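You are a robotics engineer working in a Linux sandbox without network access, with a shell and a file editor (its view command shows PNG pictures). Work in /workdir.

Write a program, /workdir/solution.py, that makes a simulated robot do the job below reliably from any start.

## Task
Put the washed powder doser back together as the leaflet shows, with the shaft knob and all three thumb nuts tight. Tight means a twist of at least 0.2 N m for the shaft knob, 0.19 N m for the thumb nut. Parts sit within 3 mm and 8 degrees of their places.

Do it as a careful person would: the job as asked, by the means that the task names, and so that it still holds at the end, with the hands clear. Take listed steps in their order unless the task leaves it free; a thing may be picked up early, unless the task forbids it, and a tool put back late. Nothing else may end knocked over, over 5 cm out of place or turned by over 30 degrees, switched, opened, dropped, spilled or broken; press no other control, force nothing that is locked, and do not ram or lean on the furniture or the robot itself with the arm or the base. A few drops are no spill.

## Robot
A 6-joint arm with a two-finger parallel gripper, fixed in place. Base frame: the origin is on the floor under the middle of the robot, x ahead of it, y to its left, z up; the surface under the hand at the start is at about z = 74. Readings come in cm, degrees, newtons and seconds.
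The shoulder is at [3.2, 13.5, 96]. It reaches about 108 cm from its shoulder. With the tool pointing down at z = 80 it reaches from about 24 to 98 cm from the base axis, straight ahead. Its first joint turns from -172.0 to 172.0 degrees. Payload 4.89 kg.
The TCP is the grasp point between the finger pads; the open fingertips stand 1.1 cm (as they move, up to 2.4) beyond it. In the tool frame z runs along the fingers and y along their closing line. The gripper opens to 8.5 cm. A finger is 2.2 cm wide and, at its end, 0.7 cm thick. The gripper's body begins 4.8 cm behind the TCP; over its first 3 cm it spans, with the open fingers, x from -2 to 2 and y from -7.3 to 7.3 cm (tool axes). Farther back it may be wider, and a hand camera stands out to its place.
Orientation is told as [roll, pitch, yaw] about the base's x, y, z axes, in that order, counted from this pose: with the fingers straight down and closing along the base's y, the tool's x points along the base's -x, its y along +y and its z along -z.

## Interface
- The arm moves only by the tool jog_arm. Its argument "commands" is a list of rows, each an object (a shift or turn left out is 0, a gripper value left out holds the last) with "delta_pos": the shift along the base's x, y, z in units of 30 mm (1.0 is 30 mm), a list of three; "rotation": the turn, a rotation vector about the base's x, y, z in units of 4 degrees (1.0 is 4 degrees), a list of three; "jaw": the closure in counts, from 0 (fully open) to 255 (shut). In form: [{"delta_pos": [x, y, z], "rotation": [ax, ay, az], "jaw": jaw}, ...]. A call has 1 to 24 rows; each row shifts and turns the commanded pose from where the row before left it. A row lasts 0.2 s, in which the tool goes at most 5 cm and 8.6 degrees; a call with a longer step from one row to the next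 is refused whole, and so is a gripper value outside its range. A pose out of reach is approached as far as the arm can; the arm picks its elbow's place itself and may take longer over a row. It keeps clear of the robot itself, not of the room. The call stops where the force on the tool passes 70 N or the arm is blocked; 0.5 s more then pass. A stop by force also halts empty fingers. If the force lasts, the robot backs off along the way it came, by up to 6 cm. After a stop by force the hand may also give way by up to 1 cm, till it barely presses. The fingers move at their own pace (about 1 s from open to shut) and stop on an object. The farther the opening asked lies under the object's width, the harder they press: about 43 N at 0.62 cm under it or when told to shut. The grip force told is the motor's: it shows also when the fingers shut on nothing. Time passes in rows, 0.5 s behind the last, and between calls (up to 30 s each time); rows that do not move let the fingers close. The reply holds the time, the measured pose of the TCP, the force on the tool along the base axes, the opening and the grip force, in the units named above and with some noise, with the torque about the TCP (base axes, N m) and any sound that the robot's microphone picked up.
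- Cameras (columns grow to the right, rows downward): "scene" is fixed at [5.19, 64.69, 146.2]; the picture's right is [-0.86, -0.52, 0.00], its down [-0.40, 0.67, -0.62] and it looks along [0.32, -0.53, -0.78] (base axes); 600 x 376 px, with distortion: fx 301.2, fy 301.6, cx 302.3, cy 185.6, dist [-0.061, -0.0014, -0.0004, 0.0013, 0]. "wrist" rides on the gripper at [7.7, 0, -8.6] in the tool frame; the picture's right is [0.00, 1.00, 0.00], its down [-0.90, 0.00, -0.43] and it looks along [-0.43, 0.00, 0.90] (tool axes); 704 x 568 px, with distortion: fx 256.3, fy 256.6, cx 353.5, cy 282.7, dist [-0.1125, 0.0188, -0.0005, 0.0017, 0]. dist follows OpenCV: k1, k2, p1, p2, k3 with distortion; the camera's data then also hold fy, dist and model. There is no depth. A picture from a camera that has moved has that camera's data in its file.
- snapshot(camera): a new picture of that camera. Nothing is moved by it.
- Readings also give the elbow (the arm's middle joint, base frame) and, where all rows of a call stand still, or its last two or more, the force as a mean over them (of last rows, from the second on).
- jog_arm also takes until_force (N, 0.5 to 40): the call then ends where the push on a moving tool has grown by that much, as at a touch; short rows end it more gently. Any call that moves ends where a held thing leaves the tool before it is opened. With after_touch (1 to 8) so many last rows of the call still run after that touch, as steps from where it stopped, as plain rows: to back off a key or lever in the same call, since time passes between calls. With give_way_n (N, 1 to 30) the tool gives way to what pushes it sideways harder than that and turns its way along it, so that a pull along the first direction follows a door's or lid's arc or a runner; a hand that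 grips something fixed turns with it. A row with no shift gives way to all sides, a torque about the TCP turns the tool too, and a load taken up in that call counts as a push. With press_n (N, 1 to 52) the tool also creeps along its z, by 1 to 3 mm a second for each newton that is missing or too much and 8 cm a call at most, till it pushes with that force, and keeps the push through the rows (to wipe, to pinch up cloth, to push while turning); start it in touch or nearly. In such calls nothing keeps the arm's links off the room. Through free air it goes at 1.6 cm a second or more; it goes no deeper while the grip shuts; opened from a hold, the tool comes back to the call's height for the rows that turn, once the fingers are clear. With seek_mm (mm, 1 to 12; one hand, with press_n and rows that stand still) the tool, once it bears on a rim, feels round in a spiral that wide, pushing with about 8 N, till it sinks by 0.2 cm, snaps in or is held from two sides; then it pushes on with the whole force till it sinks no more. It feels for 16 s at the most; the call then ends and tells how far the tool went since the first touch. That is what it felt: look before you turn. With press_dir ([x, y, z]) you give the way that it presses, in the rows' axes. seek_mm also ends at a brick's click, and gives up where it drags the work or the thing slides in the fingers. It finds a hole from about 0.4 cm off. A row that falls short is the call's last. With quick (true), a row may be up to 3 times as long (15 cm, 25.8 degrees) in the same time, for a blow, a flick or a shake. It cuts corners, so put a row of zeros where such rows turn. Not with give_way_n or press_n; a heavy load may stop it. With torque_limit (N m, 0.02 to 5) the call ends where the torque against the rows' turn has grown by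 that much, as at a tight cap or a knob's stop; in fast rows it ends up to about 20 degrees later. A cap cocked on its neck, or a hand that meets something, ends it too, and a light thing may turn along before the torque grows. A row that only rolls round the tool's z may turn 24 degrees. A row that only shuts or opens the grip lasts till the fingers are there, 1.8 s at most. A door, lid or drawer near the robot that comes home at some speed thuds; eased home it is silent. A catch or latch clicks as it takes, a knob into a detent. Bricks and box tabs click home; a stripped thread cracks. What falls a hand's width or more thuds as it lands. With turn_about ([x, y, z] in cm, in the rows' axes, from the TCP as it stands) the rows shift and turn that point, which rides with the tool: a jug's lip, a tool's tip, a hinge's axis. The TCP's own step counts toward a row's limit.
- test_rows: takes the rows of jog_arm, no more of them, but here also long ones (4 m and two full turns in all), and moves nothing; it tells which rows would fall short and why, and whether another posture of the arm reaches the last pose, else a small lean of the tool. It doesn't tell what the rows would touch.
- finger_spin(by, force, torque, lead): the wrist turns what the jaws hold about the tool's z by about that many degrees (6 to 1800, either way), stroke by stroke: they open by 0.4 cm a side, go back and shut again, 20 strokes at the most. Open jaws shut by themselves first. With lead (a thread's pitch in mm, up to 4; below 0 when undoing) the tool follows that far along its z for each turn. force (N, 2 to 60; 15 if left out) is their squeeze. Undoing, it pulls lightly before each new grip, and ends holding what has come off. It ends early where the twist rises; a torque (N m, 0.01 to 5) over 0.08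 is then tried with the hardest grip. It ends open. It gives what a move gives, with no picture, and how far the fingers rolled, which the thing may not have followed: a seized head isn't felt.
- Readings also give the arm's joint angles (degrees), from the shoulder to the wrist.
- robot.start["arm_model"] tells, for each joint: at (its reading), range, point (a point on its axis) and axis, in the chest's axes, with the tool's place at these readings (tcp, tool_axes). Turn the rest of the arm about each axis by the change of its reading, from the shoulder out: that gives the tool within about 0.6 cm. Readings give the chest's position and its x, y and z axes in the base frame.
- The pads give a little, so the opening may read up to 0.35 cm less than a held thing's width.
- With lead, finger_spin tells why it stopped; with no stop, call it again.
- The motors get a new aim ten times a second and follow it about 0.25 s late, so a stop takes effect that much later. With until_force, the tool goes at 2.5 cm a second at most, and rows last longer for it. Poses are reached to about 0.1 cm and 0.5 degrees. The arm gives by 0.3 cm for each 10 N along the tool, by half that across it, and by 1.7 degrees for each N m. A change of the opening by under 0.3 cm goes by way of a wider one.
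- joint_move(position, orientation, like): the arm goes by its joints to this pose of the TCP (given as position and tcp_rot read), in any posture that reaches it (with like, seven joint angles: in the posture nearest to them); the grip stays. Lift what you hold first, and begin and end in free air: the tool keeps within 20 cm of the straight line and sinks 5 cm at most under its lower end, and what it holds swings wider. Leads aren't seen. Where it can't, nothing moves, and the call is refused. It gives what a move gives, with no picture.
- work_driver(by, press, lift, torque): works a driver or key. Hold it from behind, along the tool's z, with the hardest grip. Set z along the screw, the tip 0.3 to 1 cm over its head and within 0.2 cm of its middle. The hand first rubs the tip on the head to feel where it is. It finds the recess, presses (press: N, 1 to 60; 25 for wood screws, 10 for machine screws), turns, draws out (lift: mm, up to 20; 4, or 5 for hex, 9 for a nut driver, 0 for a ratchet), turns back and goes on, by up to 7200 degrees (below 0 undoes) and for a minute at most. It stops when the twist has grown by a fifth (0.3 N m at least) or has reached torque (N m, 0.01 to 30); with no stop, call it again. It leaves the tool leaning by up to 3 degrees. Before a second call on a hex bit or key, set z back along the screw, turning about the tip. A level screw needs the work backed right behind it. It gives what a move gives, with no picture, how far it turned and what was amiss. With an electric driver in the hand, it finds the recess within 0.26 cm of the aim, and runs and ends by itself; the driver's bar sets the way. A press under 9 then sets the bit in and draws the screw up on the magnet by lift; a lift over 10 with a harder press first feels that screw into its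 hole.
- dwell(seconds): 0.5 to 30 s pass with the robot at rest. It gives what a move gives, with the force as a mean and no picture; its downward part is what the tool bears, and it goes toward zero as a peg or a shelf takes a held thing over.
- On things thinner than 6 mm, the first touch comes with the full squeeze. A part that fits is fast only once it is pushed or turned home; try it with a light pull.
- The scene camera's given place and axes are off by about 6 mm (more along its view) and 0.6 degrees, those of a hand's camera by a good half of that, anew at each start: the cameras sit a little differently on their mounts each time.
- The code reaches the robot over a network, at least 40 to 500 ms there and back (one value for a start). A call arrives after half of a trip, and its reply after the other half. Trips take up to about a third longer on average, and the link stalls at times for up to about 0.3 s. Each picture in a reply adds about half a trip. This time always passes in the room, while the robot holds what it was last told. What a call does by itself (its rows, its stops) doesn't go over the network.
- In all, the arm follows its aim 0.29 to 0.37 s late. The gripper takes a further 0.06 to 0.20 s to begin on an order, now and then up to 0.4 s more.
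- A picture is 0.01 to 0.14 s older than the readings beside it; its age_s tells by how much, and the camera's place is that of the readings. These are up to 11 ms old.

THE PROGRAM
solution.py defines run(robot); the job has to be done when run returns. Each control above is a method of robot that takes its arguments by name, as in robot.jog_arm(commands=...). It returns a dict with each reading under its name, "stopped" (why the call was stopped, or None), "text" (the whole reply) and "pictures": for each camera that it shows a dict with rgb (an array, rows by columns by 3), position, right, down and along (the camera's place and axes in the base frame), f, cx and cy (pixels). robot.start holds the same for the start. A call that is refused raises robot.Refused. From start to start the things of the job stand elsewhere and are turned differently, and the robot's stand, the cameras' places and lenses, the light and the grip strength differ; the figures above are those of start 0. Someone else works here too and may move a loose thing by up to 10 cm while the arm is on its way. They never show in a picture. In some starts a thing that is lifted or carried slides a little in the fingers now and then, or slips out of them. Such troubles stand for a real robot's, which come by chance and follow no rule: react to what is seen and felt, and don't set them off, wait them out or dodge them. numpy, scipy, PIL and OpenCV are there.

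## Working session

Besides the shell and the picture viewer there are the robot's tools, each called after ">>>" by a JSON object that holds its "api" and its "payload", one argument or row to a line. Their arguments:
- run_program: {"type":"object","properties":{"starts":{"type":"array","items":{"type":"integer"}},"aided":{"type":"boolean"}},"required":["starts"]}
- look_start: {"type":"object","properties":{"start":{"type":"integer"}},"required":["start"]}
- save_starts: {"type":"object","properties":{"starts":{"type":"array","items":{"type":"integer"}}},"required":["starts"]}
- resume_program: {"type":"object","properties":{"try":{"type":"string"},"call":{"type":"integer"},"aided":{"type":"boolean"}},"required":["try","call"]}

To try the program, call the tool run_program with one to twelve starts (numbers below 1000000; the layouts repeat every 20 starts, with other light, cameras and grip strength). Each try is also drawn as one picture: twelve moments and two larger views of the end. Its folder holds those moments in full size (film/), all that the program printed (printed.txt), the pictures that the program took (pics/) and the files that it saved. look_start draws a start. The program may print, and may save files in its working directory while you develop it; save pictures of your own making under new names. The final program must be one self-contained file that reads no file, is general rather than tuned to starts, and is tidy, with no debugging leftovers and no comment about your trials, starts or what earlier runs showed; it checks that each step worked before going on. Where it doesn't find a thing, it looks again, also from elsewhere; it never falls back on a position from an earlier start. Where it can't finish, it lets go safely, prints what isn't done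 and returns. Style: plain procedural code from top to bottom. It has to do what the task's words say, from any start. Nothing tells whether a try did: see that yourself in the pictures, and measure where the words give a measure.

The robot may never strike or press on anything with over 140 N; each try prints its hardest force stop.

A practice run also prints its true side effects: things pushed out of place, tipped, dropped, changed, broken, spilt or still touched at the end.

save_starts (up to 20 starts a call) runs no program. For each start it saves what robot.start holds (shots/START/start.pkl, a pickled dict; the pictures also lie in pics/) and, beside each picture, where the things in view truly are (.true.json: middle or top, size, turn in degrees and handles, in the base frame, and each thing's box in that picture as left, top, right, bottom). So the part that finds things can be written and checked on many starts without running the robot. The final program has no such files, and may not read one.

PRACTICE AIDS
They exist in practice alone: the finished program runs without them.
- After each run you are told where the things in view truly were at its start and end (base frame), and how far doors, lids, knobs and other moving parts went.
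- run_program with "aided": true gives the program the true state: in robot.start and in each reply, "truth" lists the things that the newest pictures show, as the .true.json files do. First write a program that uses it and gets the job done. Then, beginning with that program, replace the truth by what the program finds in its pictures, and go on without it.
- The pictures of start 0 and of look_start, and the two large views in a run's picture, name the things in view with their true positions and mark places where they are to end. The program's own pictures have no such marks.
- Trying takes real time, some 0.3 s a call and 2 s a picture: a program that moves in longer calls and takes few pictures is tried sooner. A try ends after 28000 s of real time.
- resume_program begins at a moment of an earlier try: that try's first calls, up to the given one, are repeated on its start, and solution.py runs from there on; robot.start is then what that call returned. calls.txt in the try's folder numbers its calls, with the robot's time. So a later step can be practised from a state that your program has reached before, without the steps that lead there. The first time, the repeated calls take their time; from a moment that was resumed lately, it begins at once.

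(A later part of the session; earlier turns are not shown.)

```bash
cd /workdir && sed -n 1,700p solution.py
```

```text
"""Assembles the powder doser in the order of its leaflet.

Lengths are in cm, angles in degrees, forces in N. A pose is a pair (place, rotation matrix).
The doser's frame has its origin on the table under the shaft, x away from the label, y to the left.
"""
from itertools import product
from types import SimpleNamespace

import cv2
import numpy as np
from scipy.spatial import ConvexHull, cKDTree
from scipy.spatial.transform import Rotation

TABLE = 74.0
UP = np.array([0.0, 0.0, 1.0])
FINGERS_DOWN = np.diag([-1.0, 1.0, -1.0])
CAMERA_IN_TOOL = np.array([7.68, 0.0, -8.58])
CAMERA_SLANT = 25.5
FULL_OPENING = 8.53
SPARE = 0.9

S = SimpleNamespace()


class Hitch(Exception):
    """A step didn't go as planned."""


# ---------------------------------------------------------------- geometry

def turn(vector):
    return Rotation.from_rotvec(np.radians(vector)).as_matrix()


def turn_vector(R):
    return np.degrees(Rotation.from_matrix(R).as_rotvec())


def about_z(angle):
    return turn([0, 0, angle])


def heading(vector):
    return np.degrees(np.arctan2(vector[1], vector[0]))


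def wrap(angle, period=360):
    return (angle + period / 2) % period - period / 2


def unit(vectors):
    return vectors / np.maximum(np.linalg.norm(vectors, axis=-1, keepdims=True), 1e-9)


def apart(a, b):
    return float(np.hypot(a[0] - b[0], a[1] - b[1]))


def tilt_of(R):
    return np.degrees(np.arccos(np.clip(R[2, 2], -1, 1)))


def compose(a, b):
    return a[0] + a[1] @ b[0], a[1] @ b[1]


def invert(a):
    return -a[1].T @ a[0], a[1].T


def place(pose, points):
    return pose[0] + np.asarray(points, float) @ pose[1].T


def level_pose(x, y, z, yaw=0.0):
    return np.array([x, y, z], float), about_z(yaw)


def tool_axes(yaw, lean=0.0):
    """The tool with its camera behind it as seen along yaw, the fingers leaning ahead by lean."""
    return about_z(yaw) @ turn([0, -lean, 0]) @ FINGERS_DOWN


def tip_depth(width):
    """How far the fingertips stand beyond the TCP at this opening."""
    return 2.4 + 5.715 * (np.sqrt(1 - (width / 11.43 - 0.105) ** 2) - 0.9945)


def box_corners(x, y, z):
    return np.array([[a, b, c] for a in x for b in y for c in z], float)


# ---------------------------------------------------------------- pictures

def make_view(picture, width=None):
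    """A picture with what is needed to measure in it; width is the opening, for the wrist camera."""
    view = SimpleNamespace(
        image=np.array(picture["rgb"][:480], np.uint8), width=width, on_wrist=width is not None, maps={},
        origin=np.array(picture["position"], float),
        axes=Rotation.from_matrix(np.c_[picture["right"], picture["down"], picture["along"]]).as_matrix(),
        focal=np.array([picture["f"], picture.get("fy", picture["f"])]),
        centre=np.array([picture["cx"], picture["cy"]]),
        dist=np.array(picture.get("dist", [0] * 5), float))
    if view.on_wrist:
        R = view.axes @ (turn([0, -CAMERA_SLANT, 0]) @ about_z(90)).T
        view.tool = view.origin - R @ CAMERA_IN_TOOL, R
    view.free = free_of_gripper(view)
    view.colour = balanced(view)
    return view


def camera_pose(view, mount=None):
    if not view.on_wrist:
        return view.origin, view.axes
    mount = S.mount if mount is None else mount
    return view.origin + view.axes @ mount[:3], view.axes @ turn(mount[3:])


def project(view, points, mount=None):
    """Pixels of points; those that the lens can't see come out far off the picture."""
    origin, axes = camera_pose(view, mount)
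    q = (points - origin) @ axes
    depth = np.maximum(q[..., 2], 1e-3)
    x, y = q[..., 0] / depth, q[..., 1] / depth
    k1, k2, p1, p2, k3 = view.dist
    r2 = np.minimum(x * x + y * y, 5.0)
    gain = 1 + r2 * (k1 + r2 * (k2 + r2 * k3))
    u = x * gain + 2 * p1 * x * y + p2 * (r2 + 2 * x * x)
    v = y * gain + 2 * p2 * x * y + p1 * (r2 + 2 * y * y)
    return np.clip(np.stack([u, v], -1) * view.focal + view.centre, -5000, 5000)


def on_plane(view, pixels, z):
    """Where the rays through these pixels meet the level z."""
    K = np.array([[view.focal[0], 0, view.centre[0]], [0, view.focal[1], view.centre[1]], [0, 0, 1]])
    flat = cv2.undistortPointsIter(np.array(pixels, float).reshape(-1, 1, 2), K, view.dist, None, None,
                                   (cv2.TERM_CRITERIA_COUNT, 25, 0)).reshape(-1, 2)
    origin, axes = camera_pose(view)
    rays = np.c_[flat, np.ones(len(flat))] @ axes.T
    return origin + rays * ((z - origin[2]) / np.minimum(rays[:, 2:], -1e-3))


def sample(image, pixels, how=cv2.INTER_LINEAR):
    grid = pixels.reshape(-1, 1, 2) if pixels.ndim == 2 else pixels
    values = cv2.remap(image, grid.astype(np.float32), None, how)
    return values.reshape(pixels.shape[:-1] + image.shape[2:]).astype(np.float32)


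def sees(view, pixels):
    return sample(view.free, pixels) > 252 if len(pixels) else np.zeros(0, bool)


def free_of_gripper(view):
    """255 where the picture shows the room, 0 where it shows the gripper."""
    free = np.full(view.image.shape[:2], 255, np.uint8)
    if view.on_wrist:
        half, tip = view.width / 2, tip_depth(view.width)
        pad = box_corners((-1.1, 1.1), (half - 0.05, half + 0.8), (tip - 4, tip))
        back = box_corners((-1.35, 1.35), (half + 0.4, half + 1.5), (tip - 4, tip - 1.3))
        link = np.r_[box_corners((-2, 2), (half, half + 3.1), (tip - 5.6, tip - 3.7)),
                     box_corners((-2, 2), (0.6, 7.0), (-8.0, -7.0))]
        palm = box_corners((-3.1, 3.1), (0, 4), (-8.0, -6.2))
        for corners in (pad, back, link, palm):
            for side in (1, -1):
                pixels = project(view, place(view.tool, corners * [1, side, 1]))
                cv2.fillConvexPoly(free, cv2.convexHull(pixels.astype(np.int32)), 0)
    free[[0, -1]] = free[:, [0, -1]] = 0
    margin = 7 if S.calibrated or not view.on_wrist else 27
    return cv2.erode(free, np.ones((margin, margin), np.uint8))


def greenness(colour):
    return (colour[..., 1] - (colour[..., 0] + colour[..., 2]) / 2) / (colour.sum(-1) + 30)


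def balanced(view):
    """The picture scaled so that the green table has its usual colour."""
    smooth = cv2.GaussianBlur(view.image.astype(np.float32), (0, 0), 0.7)
    some = smooth[::4, ::4][view.free[::4, ::4] > 0]
    green = greenness(some)
    table = some[(green > 0.035) & (green < 0.16) & (some[:, 1] > 35)]
    gain = np.array([92, 120, 96]) / np.median(table, 0) if len(table) > 200 else 1
    return np.clip(smooth * np.float32(gain) + 0.5, 0, 255).astype(np.uint8)


def plan_grid(middle, half, step):
    """The x, y of a square of cells around middle, as an array of rows by columns by 2."""
    line = np.arange(-half, half + step / 2, step)
    return np.stack(np.meshgrid(middle[0] + line, middle[1] + line), -1)


def plan_view(view, grid, z):
    """The picture laid onto the level z: its colours, and where it shows that level."""
    pixels = project(view, np.dstack([grid, np.full(grid.shape[:2], z)]))
    return sample(view.colour, pixels), sees(view, pixels)


def ramp(values, low, high):
    return np.clip((values - low) / (high - low), 0, 1).astype(np.float32)


def spread(image, kernel):
    return cv2.filter2D(image.astype(np.float32), -1, kernel.astype(np.float32), borderType=cv2.BORDER_CONSTANT)


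def mean_under(values, seen, kernel):
    """The mean of the seen values under a stencil, and the share of the stencil that was seen."""
    share = spread(seen, kernel / kernel.sum())
    return spread(values * seen, kernel / kernel.sum()) / np.maximum(share, 0.05), share


def table_colour(colour):
    green = greenness(colour)
    return (ramp(green, 0.025, 0.05) * ramp(green, 0.2, 0.15) * ramp(colour[..., 1], 20, 40)
            * (colour[..., 1] > 1.05 * colour[..., 0]))


def pale_colour(colour):
    return ramp(greenness(colour), 0.05, 0.025) * ramp(colour.min(-1), 70, 100)


def spot_doser(view, middle, half):
    """The best match for the doser's pale plate on the green table: its score and rough pose."""
    step = 0.5
    grid = plan_grid(middle, half, step)
    colour, seen = plan_view(view, grid, TABLE + 4)
    pale, table, light = pale_colour(colour), table_colour(colour), np.log(colour.sum(-1) + 30)
    stencil = plan_grid((0, 0), 19, step)
    radius = np.linalg.norm(stencil, axis=-1)
    inner, _ = mean_under(light, seen, (radius > 5) & (radius < 7))
    outer, _ = mean_under(light, seen, (radius > 7.6) & (radius < 8.5))
    best = 0, None
    for yaw in range(0, 180, 5):
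        u, v = np.moveaxis(np.abs(stencil @ about_z(yaw)[:2, :2]), -1, 0)
        outside = np.maximum(u - 8.5, v - 12.5)
        plate, share = mean_under(pale, seen, outside < -0.3)
        border, _ = mean_under(table, seen, (outside > 0.3) & (outside < 2.5))
        score = plate ** 2 * border * ramp(share, 0.3, 0.9) * (0.5 + 0.5 * ramp(inner - outer, 0, 0.15))
        cell = np.unravel_index(score.argmax(), score.shape)
        if score[cell] > best[0]:
            best = float(score[cell]), level_pose(*grid[cell], TABLE, yaw)
    return best


# ---------------------------------------------------------------- shapes, and fitting them to pictures

# Colour mixes that are high on a thing and low beside it; ANY takes every change of colour.
ANY, LIGHT, DARK, PALE = (0, 0, 0), (0.6, 0.6, 0.6), (-0.6, -0.6, -0.6), (0.9, -0.2, 0.9)
BLUE, RED, YELLOW, GREEN = (-0.6, -0.5, 1.1), (1.1, -0.7, -0.3), (1.0, 0.1, -1.1), (-1.4, 1.2, -0.2)


def wall_edges(points, normals, low, high, mix):
    """The top and foot of an upright wall, in rows: a point, the normals of its two faces, the colour mix."""
    ones = np.ones((len(points), 1))
    return np.r_[np.c_[points, high * ones, normals, 0 * ones, ones * UP, ones * mix],
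                 np.c_[points, low * ones, normals, 0 * ones, -ones * UP, ones * mix]]


def circle(radius, low, high, mix, at=(0, 0), hole=False):
    angles = np.linspace(0, 2 * np.pi, int(16 + 11 * radius), endpoint=False)
    normals = np.c_[np.cos(angles), np.sin(angles)]
    return wall_edges(at + radius * normals, -normals if hole else normals, low, high, mix)


def polygon(corners, low, high, mix, hole=False, gap=0.5):
    corners, rows = np.array(corners, float), []
    sides = np.roll(corners, -1, 0) - corners
    normals = unit(sides[:, ::-1] * [1, -1]) * (-1 if hole else 1)
    for corner, side, normal, before in zip(corners, sides, normals, np.roll(normals, 1, 0)):
        count = max(2, int(np.linalg.norm(side) / gap))
        steps = (np.arange(count)[:, None] + 1) / (count + 1)
        rows.append(wall_edges(corner + steps * side, np.tile(normal, (count, 1)), low, high, mix))
        if not hole:
            rows += [np.r_[corner, z, normal, 0, before, 0, mix] for z in np.arange(low + gap, high - gap / 2, gap)]
    return np.vstack(rows)


def rectangle(half_x, half_y):
    return [(half_x, -half_y), (half_x, half_y), (-half_x, half_y), (-half_x, -half_y)]


def six_round(radius, first=0):
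    return [radius * about_z(first + 60 * k)[:2, 0] for k in range(6)]


def star(low, high):
    angles = np.linspace(0, 2 * np.pi, 48, endpoint=False)
    points = (1.5 + 0.14 * np.cos(6 * angles))[:, None] * np.c_[np.cos(angles), np.sin(angles)]
    along = unit(np.roll(points, -1, 0) - np.roll(points, 1, 0))
    return wall_edges(points, np.c_[along[:, 1], -along[:, 0]], low, high, DARK)


def marking(corners, at, R, mix):
    """A flat figure on a face, in rows: a point, the face's normal, the way out of the figure, the colour mix."""
    points, out, face, mixes = np.split(polygon(corners, 0, 0, mix, gap=0.25), 4, axis=1)
    return np.c_[place((at, R), points), face @ R.T, out @ R.T, mixes][face[:, 2] > 0]


def shape(*outlines, posts=(), marks=(), pieces=()):
    """posts are round columns (x, y, radius, foot, top); pieces are convex bodies (corners, colour mix)."""
    edges, marks = (np.vstack([np.empty((0, 12)), *rows]) for rows in (outlines, marks))
    return SimpleNamespace(edges=edges, posts=posts, marks=marks, pieces=pieces)


def rim(radius, count=36):
    angles = np.linspace(0, 2 * np.pi, count, endpoint=False)
    return radius * np.c_[np.cos(angles), np.sin(angles)]


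def drum(*profile, at=(0, 0)):
    """The corners of a round piece, given as (radius, height) pairs."""
    return np.vstack([np.c_[at + rim(radius), np.full(36, z)] for radius, z in profile])


def round_marks(radius, height, mix):
    """A round figure on the foot and on the top of a part."""
    corners = rim(radius, int(6 + 9 * radius))
    return [marking(corners, z * UP, turn([roll, 0, 0]), mix) for z, roll in ((0, 180), (height, 0))]


POCKETS = six_round(4.8)
WIPER_POST, BRIDGE_POSTS, HOPPER_SEAT = (-4.0, 10.0), ((4.8, 10.0), (4.8, -10.0)), (4.8, 0.0)
WIPER_HOLE = -3.05
BRIDGE_RIM = [(11.6, -1.4), (11.6, 1.4), (10.8, 2.2), (-10.8, 2.2),
              (-11.6, 1.4), (-11.6, -1.4), (-10.8, -2.2), (10.8, -2.2)]

SHAPES = {
    "doser": shape(polygon(rectangle(8.5, 12.5), 3.9, 3.9, PALE), circle(7.37, 4.5, 4.5, LIGHT),
                   posts=[(*WIPER_POST, 1.0, 5.5, 10), *[(*at, 0.8, 5.5, 11) for at in BRIDGE_POSTS]]),
    "white disc": shape(circle(7.2, 0.05, 0.97, PALE), *[circle(1.645, 0.1, 0.9, PALE, at, True) for at in POCKETS]),
    "blue disc": shape(circle(7.2, 0.1, 0.75, BLUE), *[circle(1.645, 0.2, 0.7, BLUE, at, True) for at in POCKETS]),
    "ring": shape(circle(1.6, 0.12, 1.17, RED), circle(0.94, 1.17, 1.17, RED, hole=True)),
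    "sleeve": shape(circle(1.6, 4.57, 4.57, LIGHT), circle(1.37, 4.57, 4.57, LIGHT, hole=True)),
    "knob": shape(star(1.0, 2.05)),
    "nut": shape(circle(1.2, 0.44, 1.57, YELLOW)),
    "wiper": shape(polygon(rectangle(4.35, 1.1), 0, 1.2, GREEN, gap=0.25), marks=[
        marking(six_round(0.8, 30), (WIPER_HOLE, 0, 1.2), np.eye(3), DARK),
        marking(six_round(0.8, 30), (WIPER_HOLE, 0, 0), turn([180, 0, 0]), DARK),
        marking(rectangle(1.8, 0.15), (2.2, 0, -1.2), turn([180, 0, 0]), DARK),
        *[marking(rectangle(1.8, 0.6), (2.2, 0.15 * y, -0.6), turn([-90 * y, 0, 0]), DARK) for y in (1, -1)]]),
    "bridge": shape(polygon(BRIDGE_RIM, 0.95, 0.95, PALE), circle(1.67, 0.8, 0.95, PALE, hole=True),
                    *[circle(0.47, 0.9, 0.9, PALE, (x, 0), True) for x in (-10, 10)]),
    "hopper": shape(circle(4.6, 11.3, 11.3, PALE), circle(4.28, 11.3, 11.3, LIGHT, hole=True)),
    "screen": shape(circle(4.2, 0.43, 0.5, PALE)),
    "lid": shape(circle(4.7, 0.72, 0.98, YELLOW)),
}

# The parts as they look from any side.
WHOLES = {
    **SHAPES,
    "white disc": shape(SHAPES["white disc"].edges, marks=2 * round_marks(0.88, 2.6, DARK)),
    "blue disc": shape(SHAPES["blue disc"].edges, marks=2 * round_marks(0.88, 2.2, DARK)),
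    "screen": shape(pieces=[(drum((4.2, 0), (4.2, 0.5)), PALE), (drum((0.68, 0.5), (0.68, 3)), PALE)],
                    marks=[marking(rim(0.68, 24), 3 * UP, np.eye(3), LIGHT)]),
    "lid": shape(SHAPES["lid"].edges, marks=[round_marks(4.2, 0, LIGHT)[0][::5], round_marks(1.05, 3.1, DARK)[1]]),
    "sleeve": shape(pieces=[(drum((1.6, 0), (1.6, 4.6)), ANY)],
< truncated lines 357-402 >
... out = about_z(heading(toward) + side * np.degrees(np.arccos(min(1, radius / apart(eye, (x, y))))))[:, 0]
            line = np.array([(x, y, z) + radius * out for z in np.arange(low, high, 0.15)])
            points, normal = np.r_[points, line], np.r_[normal, 0 * line + out]
            along, mix = np.r_[along, 0 * line + UP], np.r_[mix, 0 * line]
    if form.pieces:
        line, way, mixes = np.split(silhouette(view, form.pieces, pose, mount), 3, axis=1)
        points, normal = np.r_[points, line], np.r_[normal, unit(np.cross(way, line - eye))]
        along, mix = np.r_[along, way], np.r_[mix, mixes]
    pixels = project(view, place(pose, points), mount)
    way = project(view, place(pose, points + 0.02 * along), mount) - pixels
    across = unit(np.c_[way[:, 1], -way[:, 0]])
    opening = project(view, place(pose, points + 0.02 * normal), mount) - pixels
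    across *= np.where((across * opening).sum(1, keepdims=True) < 0, -1, 1)
    seen = sees(view, pixels)
    return points[seen], pixels[seen], across[seen], mix[seen]


def edge_offsets(view, pixels, across, mix, reach):
    """How far along each normal the best edge lies, in pixels, and how strong it is."""
    steps = np.arange(-reach - 1, reach + 1.01, 0.5)
    line = pixels[:, None] + steps[None, :, None] * across[:, None]
    side = 0.7 * np.c_[across[:, 1], -across[:, 0]][:, None]
    colour = (sample(view.image, line + side, cv2.INTER_CUBIC) + sample(view.image, line - side, cv2.INTER_CUBIC)) / 2
    drop = colour[:, :-2] - colour[:, 2:]
    strength = np.where(mix.any(1)[:, None], (drop * mix[:, None]).sum(2), np.linalg.norm(drop, axis=2))
    before, here, after = strength[:, :-2], strength[:, 1:-1], strength[:, 2:]
    peaks = np.where((here >= before) & (here > after), here, 0)
    best = np.arange(len(pixels)), (peaks * np.exp(-0.5 * (steps[2:-2] / reach) ** 2)).argmax(1)
    bend = np.minimum(before[best] - 2 * here[best] + after[best], -1e-6)
    return steps[2:-2][best[1]] + np.clip(0.25 * (before[best] - after[best]) / bend, -0.3, 0.3), peaks[best]


def nudged(pose, change):
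    return pose[0] + change[:3], turn(change[3:6]) @ pose[1]


ON_TABLE, FREE = (1, 1, 0, 0, 0, 10), (1, 1, 1, 10, 10, 10)


def fit(views, form, pose, slack=ON_TABLE, reaches=(5, 3, 2, 1.5), mount_slack=(0,) * 6):
    """Moves the pose (and the camera on its mount) till the shape's edges lie on those in the pictures.

    slack is how far each of the three shifts and three turns may be off. Returns the pose, the mount,
    the share of the edge points in view that found their edge, and their number.
    """
    sigma = np.r_[slack, mount_slack, 0.3].astype(float)
    state, loose = np.zeros(13), np.flatnonzero(sigma)

    def misses(x):
        now, mount = nudged(pose, x), S.mount + x[6:12]
        return np.concatenate([((project(view, place(now, points), mount) - goals) * across).sum(1) + x[12]
                               for view, points, goals, across in pairs])

    for reach in reaches:
        pairs, weights = [], []
        for view in views:
            points, pixels, across, mix = visible_edges(view, form, nudged(pose, state), S.mount + state[6:12])
            if len(points):
                offsets, strength = edge_offsets(view, pixels, across, mix, reach)
                pairs.append((view, points, pixels + offsets[:, None] * across, across))
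                weights.append(ramp(strength, 3, 12))
        if not pairs:
            return pose, S.mount, 0.0, 0
        weights = np.concatenate(weights)
        miss = misses(state)
        slopes = np.stack([(misses(state + 1e-3 * np.eye(13)[k]) - miss) / 1e-3 for k in loose], 1)
        change = np.zeros(len(loose))
        for scale in reach * np.array([1, 0.6, 0.4, 0.3, 0.25, 0.25]):
            trust = weights / (1 + ((miss + slopes @ change) / scale) ** 2) ** 2
            normal = slopes.T @ (slopes * trust[:, None]) + np.diag(sigma[loose] ** -2.0)
            change = -np.linalg.solve(normal, slopes.T @ (trust * miss) + state[loose] / sigma[loose] ** 2)
        state[loose] += change
    support = float(np.mean(weights * (np.abs(misses(state)) < 0.8)))
    return nudged(pose, state), S.mount + state[6:12], support, len(weights)


# ---------------------------------------------------------------- finding the parts

def hue_band(low, high, least):
    def measure(colour):
        hue, saturation, value = np.moveaxis(cv2.cvtColor(colour, cv2.COLOR_RGB2HSV), -1, 0)
        inside = np.abs(wrap(hue - (low + high) / 2)) < (high - low) / 2
        return inside * ramp(saturation, least - 0.1, least + 0.1) * ramp(value, 30, 50)
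    return measure


def black_colour(colour):
    return ramp(colour.max(-1), 55, 35)


def holder_colour(colour):
    return ramp(colour.max(-1), 110, 90) * ramp(greenness(colour), 0.045, 0.025)


def plain_colour(colour):
    high, low = colour.max(-1), colour.min(-1)
    return ramp(greenness(colour), 0.058, 0.04) * ramp((high - low) / (high + 30), 0.45, 0.3)


def bright_line(colour):
    light = np.log(colour[..., 0] + colour[..., 2] + 30)
    return ramp(light - cv2.GaussianBlur(light, (0, 0), 2.5), 0, 0.15)


COLOURS = {"table": table_colour, "pale": pale_colour, "black": black_colour, "holder": holder_colour,
           "plain": plain_colour, "line": bright_line, "blue": hue_band(195, 235, 0.25),
           "red": hue_band(-20, 20, 0.45), "yellow": hue_band(28, 84, 0.3), "green": hue_band(122, 160, 0.5)}

COUNTS = {"lid": 1, "blue disc": 1, "white disc": 1, "screen": 1, "bridge": 1, "wiper": 1,
          "ring": 1, "nut": 3, "sleeve": 6, "hopper": 1, "knob": 1}
SIDES = {"white disc": 6, "blue disc": 6, "knob": 6, "bridge": 2, "wiper": 1}

# The room that a part takes on the table: all within FEET of its CORES.
FEET = {"lid": 4.7, "blue disc": 7.2, "white disc": 7.2, "screen": 4.2, "bridge": 2.2, "wiper": 0.8,
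        "ring": 1.6, "nut": 1.2, "sleeve": 1.6, "hopper": 1.8, "knob": 1.5}
CORES = {**{kind: [(0, 0, 0)] for kind in FEET}, "bridge": [(x, 0, 0) for x in range(-9, 10)],
         "wiper": [(x, 0, 0) for x in range(-3, 4)]}

# For each round part: its colour, and the height and radii of a ring that has this colour all round.
RINGS = {"lid": ("yellow", 0.95, 2.5, 4.5), "blue disc": ("blue", 0.8, 6.5, 7.1),
         "white disc": ("pale", 1.0, 6.5, 7.1), "hopper": ("line", 11.55, 4.3, 4.7),
         "screen": ("pale", 0.3, 2.0, 4.1), "ring": ("red", 1.2, 1.0, 1.55), "nut": ("yellow", 1.5, 0.5, 1.15),
         "sleeve": ("line", 4.6, 1.38, 1.62), "knob": ("black", 2.0, 0.5, 1.35)}


def restricted(view, z, inside):
    """The part of the view that shows the points of the level z for which inside is above 0."""
    rows, columns = view.free.shape
    pixels = 8.0 * np.stack(np.meshgrid(range(columns // 8 + 2), range(rows // 8 + 2)), -1)
    depth = inside(on_plane(view, pixels, z)).reshape(pixels.shape[:2])
    free = view.free * (cv2.warpAffine(depth, 8.0 * np.eye(2, 3), (columns, rows)) > 0)
    return SimpleNamespace(**{**vars(view), "free": free})


def off_plate(points):
    return (np.abs(place(invert(S.base), points)[:, :2]) - (8.6, 12.6)).max(1)


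def on_table(points):
    """How far inside the table's outline these points are."""
    return -(points[..., :2] @ S.outline[:, :2].T + S.outline[:, 2]).max(-1)


def table_view(view):
    """The view without what the doser's plate hides."""
    return restricted(restricted(view, TABLE + 3.1, off_plate), TABLE + 3.9, off_plate)


def masked(view, points, margin):
    """The view without the places where it shows these points, each grown by this margin."""
    free, sizes = view.free.copy(), 1 + margin * view.focal[0] / np.linalg.norm(points - view.origin, axis=1)
    for (x, y), size in zip(project(view, points), sizes):
        cv2.circle(free, (round(x), round(y)), int(size), 0, -1)
    return SimpleNamespace(**{**vars(view), "free": free})


def colour_map(view, colour):
    """0 to 255 for how much each pixel has this colour."""
    if colour not in view.maps:
        view.maps[colour] = (255 * COLOURS[colour](view.colour.astype(np.float32))).astype(np.uint8)
    return view.maps[colour]


def fused(views, grid, z, colour):
    """How much each cell of the level z has this colour, over all views, and where any of them shows it."""
    coarse = grid[0, 0] + 8 * (grid[:len(grid) // 8 + 2, :len(grid) // 8 + 2] - grid[0, 0])
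    points = np.dstack([coarse, np.full(coarse.shape[:2], z)])
    total = weight = 0
    for view in views:
        nearness = (30 / np.linalg.norm(points - view.origin, axis=-1)) ** 3
        fine = cv2.warpAffine(np.dstack([project(view, points), nearness]).astype(np.float32),
                              8.0 * np.eye(2, 3), grid.shape[:2])
        share = sees(view, fine[..., :2]) * fine[..., 2]
        total, weight = total + sample(colour_map(view, colour), fine[..., :2]) * share, weight + share
    return total / np.maximum(255 * weight, 1e-6), weight > 0


def peaks_of(score, grid, least, spacing, most=12):
    score, found = score.copy(), []
    while len(found) < most and score.max() > least:
        cell = np.unravel_index(score.argmax(), score.shape)
        found.append((float(score[cell]), cell))
        score[np.linalg.norm(grid - grid[cell], axis=-1) < spacing] = 0
    return found


def on_green(views, grid, radius):
    """Near 1 where a thing of this radius would be surrounded by the table."""
    step = grid[0, 1, 0] - grid[0, 0, 0]
    table, seen = fused(views, grid, TABLE, "table")
    far = np.linalg.norm(plan_grid((0, 0), radius + 4, step), axis=-1)
    return ramp(mean_under(table, seen, (far > radius + 0.5) & (far < radius + 4))[0], 0.2, 0.4)


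def spot_round(kind, views, middle, half):
    colour, height, inner, outer = RINGS[kind]
    step, least = (0.15, 0.15 if kind == "hopper" else 0.3) if colour == "line" else (0.25, 0.5)
    grid = plan_grid(middle, half, step)
    values, seen = fused(views, grid, TABLE + height, colour)
    stencil = plan_grid((0, 0), step * round((outer + 1.6) / step), step)
    far, sector = np.linalg.norm(stencil, axis=-1), np.degrees(np.arctan2(stencil[..., 1], stencil[..., 0])) // 60
    band = (far >= inner) & (far <= outer)
    sixths = np.sort([mean_under(values, seen, band & (sector == k))[0] for k in range(-3, 3)], axis=0)
    beside, _ = mean_under(values, seen, (far > outer + 0.5) & (far < outer + 1.5))
    score = (sixths[:3].mean(0) - beside) * on_green(views, grid, outer)
    return [(value, level_pose(*grid[cell], TABLE)) for value, cell in peaks_of(score, grid, least, outer)]


def spot_bridge(views, middle, half):
    grid, stencil = plan_grid(middle, half, 0.5), plan_grid((0, 0), 13.5, 0.5)
    values, seen = fused(views, grid, TABLE + 1, "pale")
    scores = []
    for yaw in range(0, 180, 4):
        u, v = np.moveaxis(np.abs(stencil @ about_z(yaw)[:2, :2]), -1, 0)
        outside = np.maximum(u - 11.6, v - 2.2)
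        inside, share = mean_under(values, seen, outside < 0)
        beside, _ = mean_under(values, seen, (outside > 0.2) & (outside < 1.4))
        scores.append((inside - beside) * ramp(share, 0.1, 0.6))
    score, turned = np.max(scores, 0) * on_green(views, grid, 6), np.argmax(scores, 0)
    return [(value, level_pose(*grid[cell], TABLE, 4 * turned[cell]))
            for value, cell in peaks_of(score, grid, 0.4, 8, 3)]


def spot_wiper(views, middle, half):
    grid = plan_grid(middle, half, 0.25)
    values, _ = fused(views, grid, TABLE + 2.2, "green")
    score = 3 * cv2.GaussianBlur(values, (0, 0), 8) * on_green(views, grid, 4)
    found = []
    for value, cell in peaks_of(score, grid, 0.25, 8, 3):
        near = (np.linalg.norm(grid - grid[cell], axis=-1) < 8) & (values > 0.2)
        _, axes = np.linalg.eigh(np.cov(grid[near].T, aweights=values[near]))
        ends = np.percentile(grid[near] @ axes, [3, 97], axis=0)
        found.append((value, level_pose(*(axes @ ends.mean(0)), TABLE, heading(axes[:, 1]))))
    return found


def spot(kind, views, middle, half):
    """Rough places where a part of this kind seems to stand, the likeliest first, each with its score."""
    if kind in RINGS:
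        return spot_round(kind, views, middle, half)
    return (spot_bridge if kind == "bridge" else spot_wiper)(views, middle, half)


def showing(views, point, most):
    """The nearest of the views that show this point."""
    shown = [view for view in views if sees(view, project(view, point[None]))[0]]
    return sorted(shown, key=lambda view: np.linalg.norm(view.origin - point))[:most]


def table_slack(kind):
    return {"wiper": FREE, "hopper": (1, 1, 0.5, 0, 0, 0)}.get(kind, ON_TABLE)


def measure(kind, views, rough):
    """The exact pose of a part that was spotted, and the support that the pictures give it."""
    views, guesses = showing(views, rough[0] + UP, 4), [rough]
    if SIDES.get(kind) == 6:
        guesses = [compose(rough, level_pose(0, 0, 0, yaw)) for yaw in (0, 15, 30, 45)]
    if kind == "wiper":
        lies = [((0, 0, 1.0), (0, -13, 0)), ((0, 0, 1.6), (0, 0, 0)), ((0, 0.6, 1.3), (90, 0, 0)),
                ((0, -0.6, 1.3), (-90, 0, 0))]
        guesses = [compose(compose(rough, level_pose(0, 0, 0, yaw)), (np.array(at), turn(roll)))
                   for yaw in (0, 180) for at, roll in lies]
    fits = [fit(views, SHAPES[kind], guess, table_slack(kind), (8, 5, 3, 2, 1.5)) for guess in guesses]
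    pose, _, support, _ = max(fits, key=lambda result: result[2])
    return pose, support


def overlap(kind, pose, other):
    """Whether a part in this pose would stand inside the other."""
    core, others = place(pose, CORES[kind]), place(other.pose, CORES[other.kind])
    return np.linalg.norm(core[:, None, :2] - others[:, :2], axis=-1).min() < FEET[kind] + FEET[other.kind] - 0.5


def find_parts(views, middle, half):
    """Adds the parts that are still missed, and that these views show, to the loose ones."""
    views = [table_view(view) for view in views]
    for kind in COUNTS:
        for _, rough in spot(kind, views, middle, half) if missed(kind) else ():
            if missed(kind) and not any(overlap(kind, rough, part) for part in S.loose):
                pose, support = measure(kind, views, rough)
                if support > 0.5 and not any(overlap(kind, pose, part) for part in S.loose):
                    S.loose.append(SimpleNamespace(kind=kind, pose=pose, slack=table_slack(kind)))


def missed(kind):
    return COUNTS[kind] - sum(part.kind == kind for part in S.loose + S.fitted + [S.held] if part)


# ---------------------------------------------------------------- the arm

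def note(reply):
    S.p = np.array(reply["position"], float)
    S.R = Rotation.from_euler("xyz", reply["tcp_rot"], degrees=True).as_matrix() @ FINGERS_DOWN
    S.reply, S.width, S.force = reply, reply["width"], np.array(reply["ft_force"], float)
    return reply["stopped"] or ("out of reach" if "out of reach" in reply.get("text", "") else None)


def aim_anew():
```

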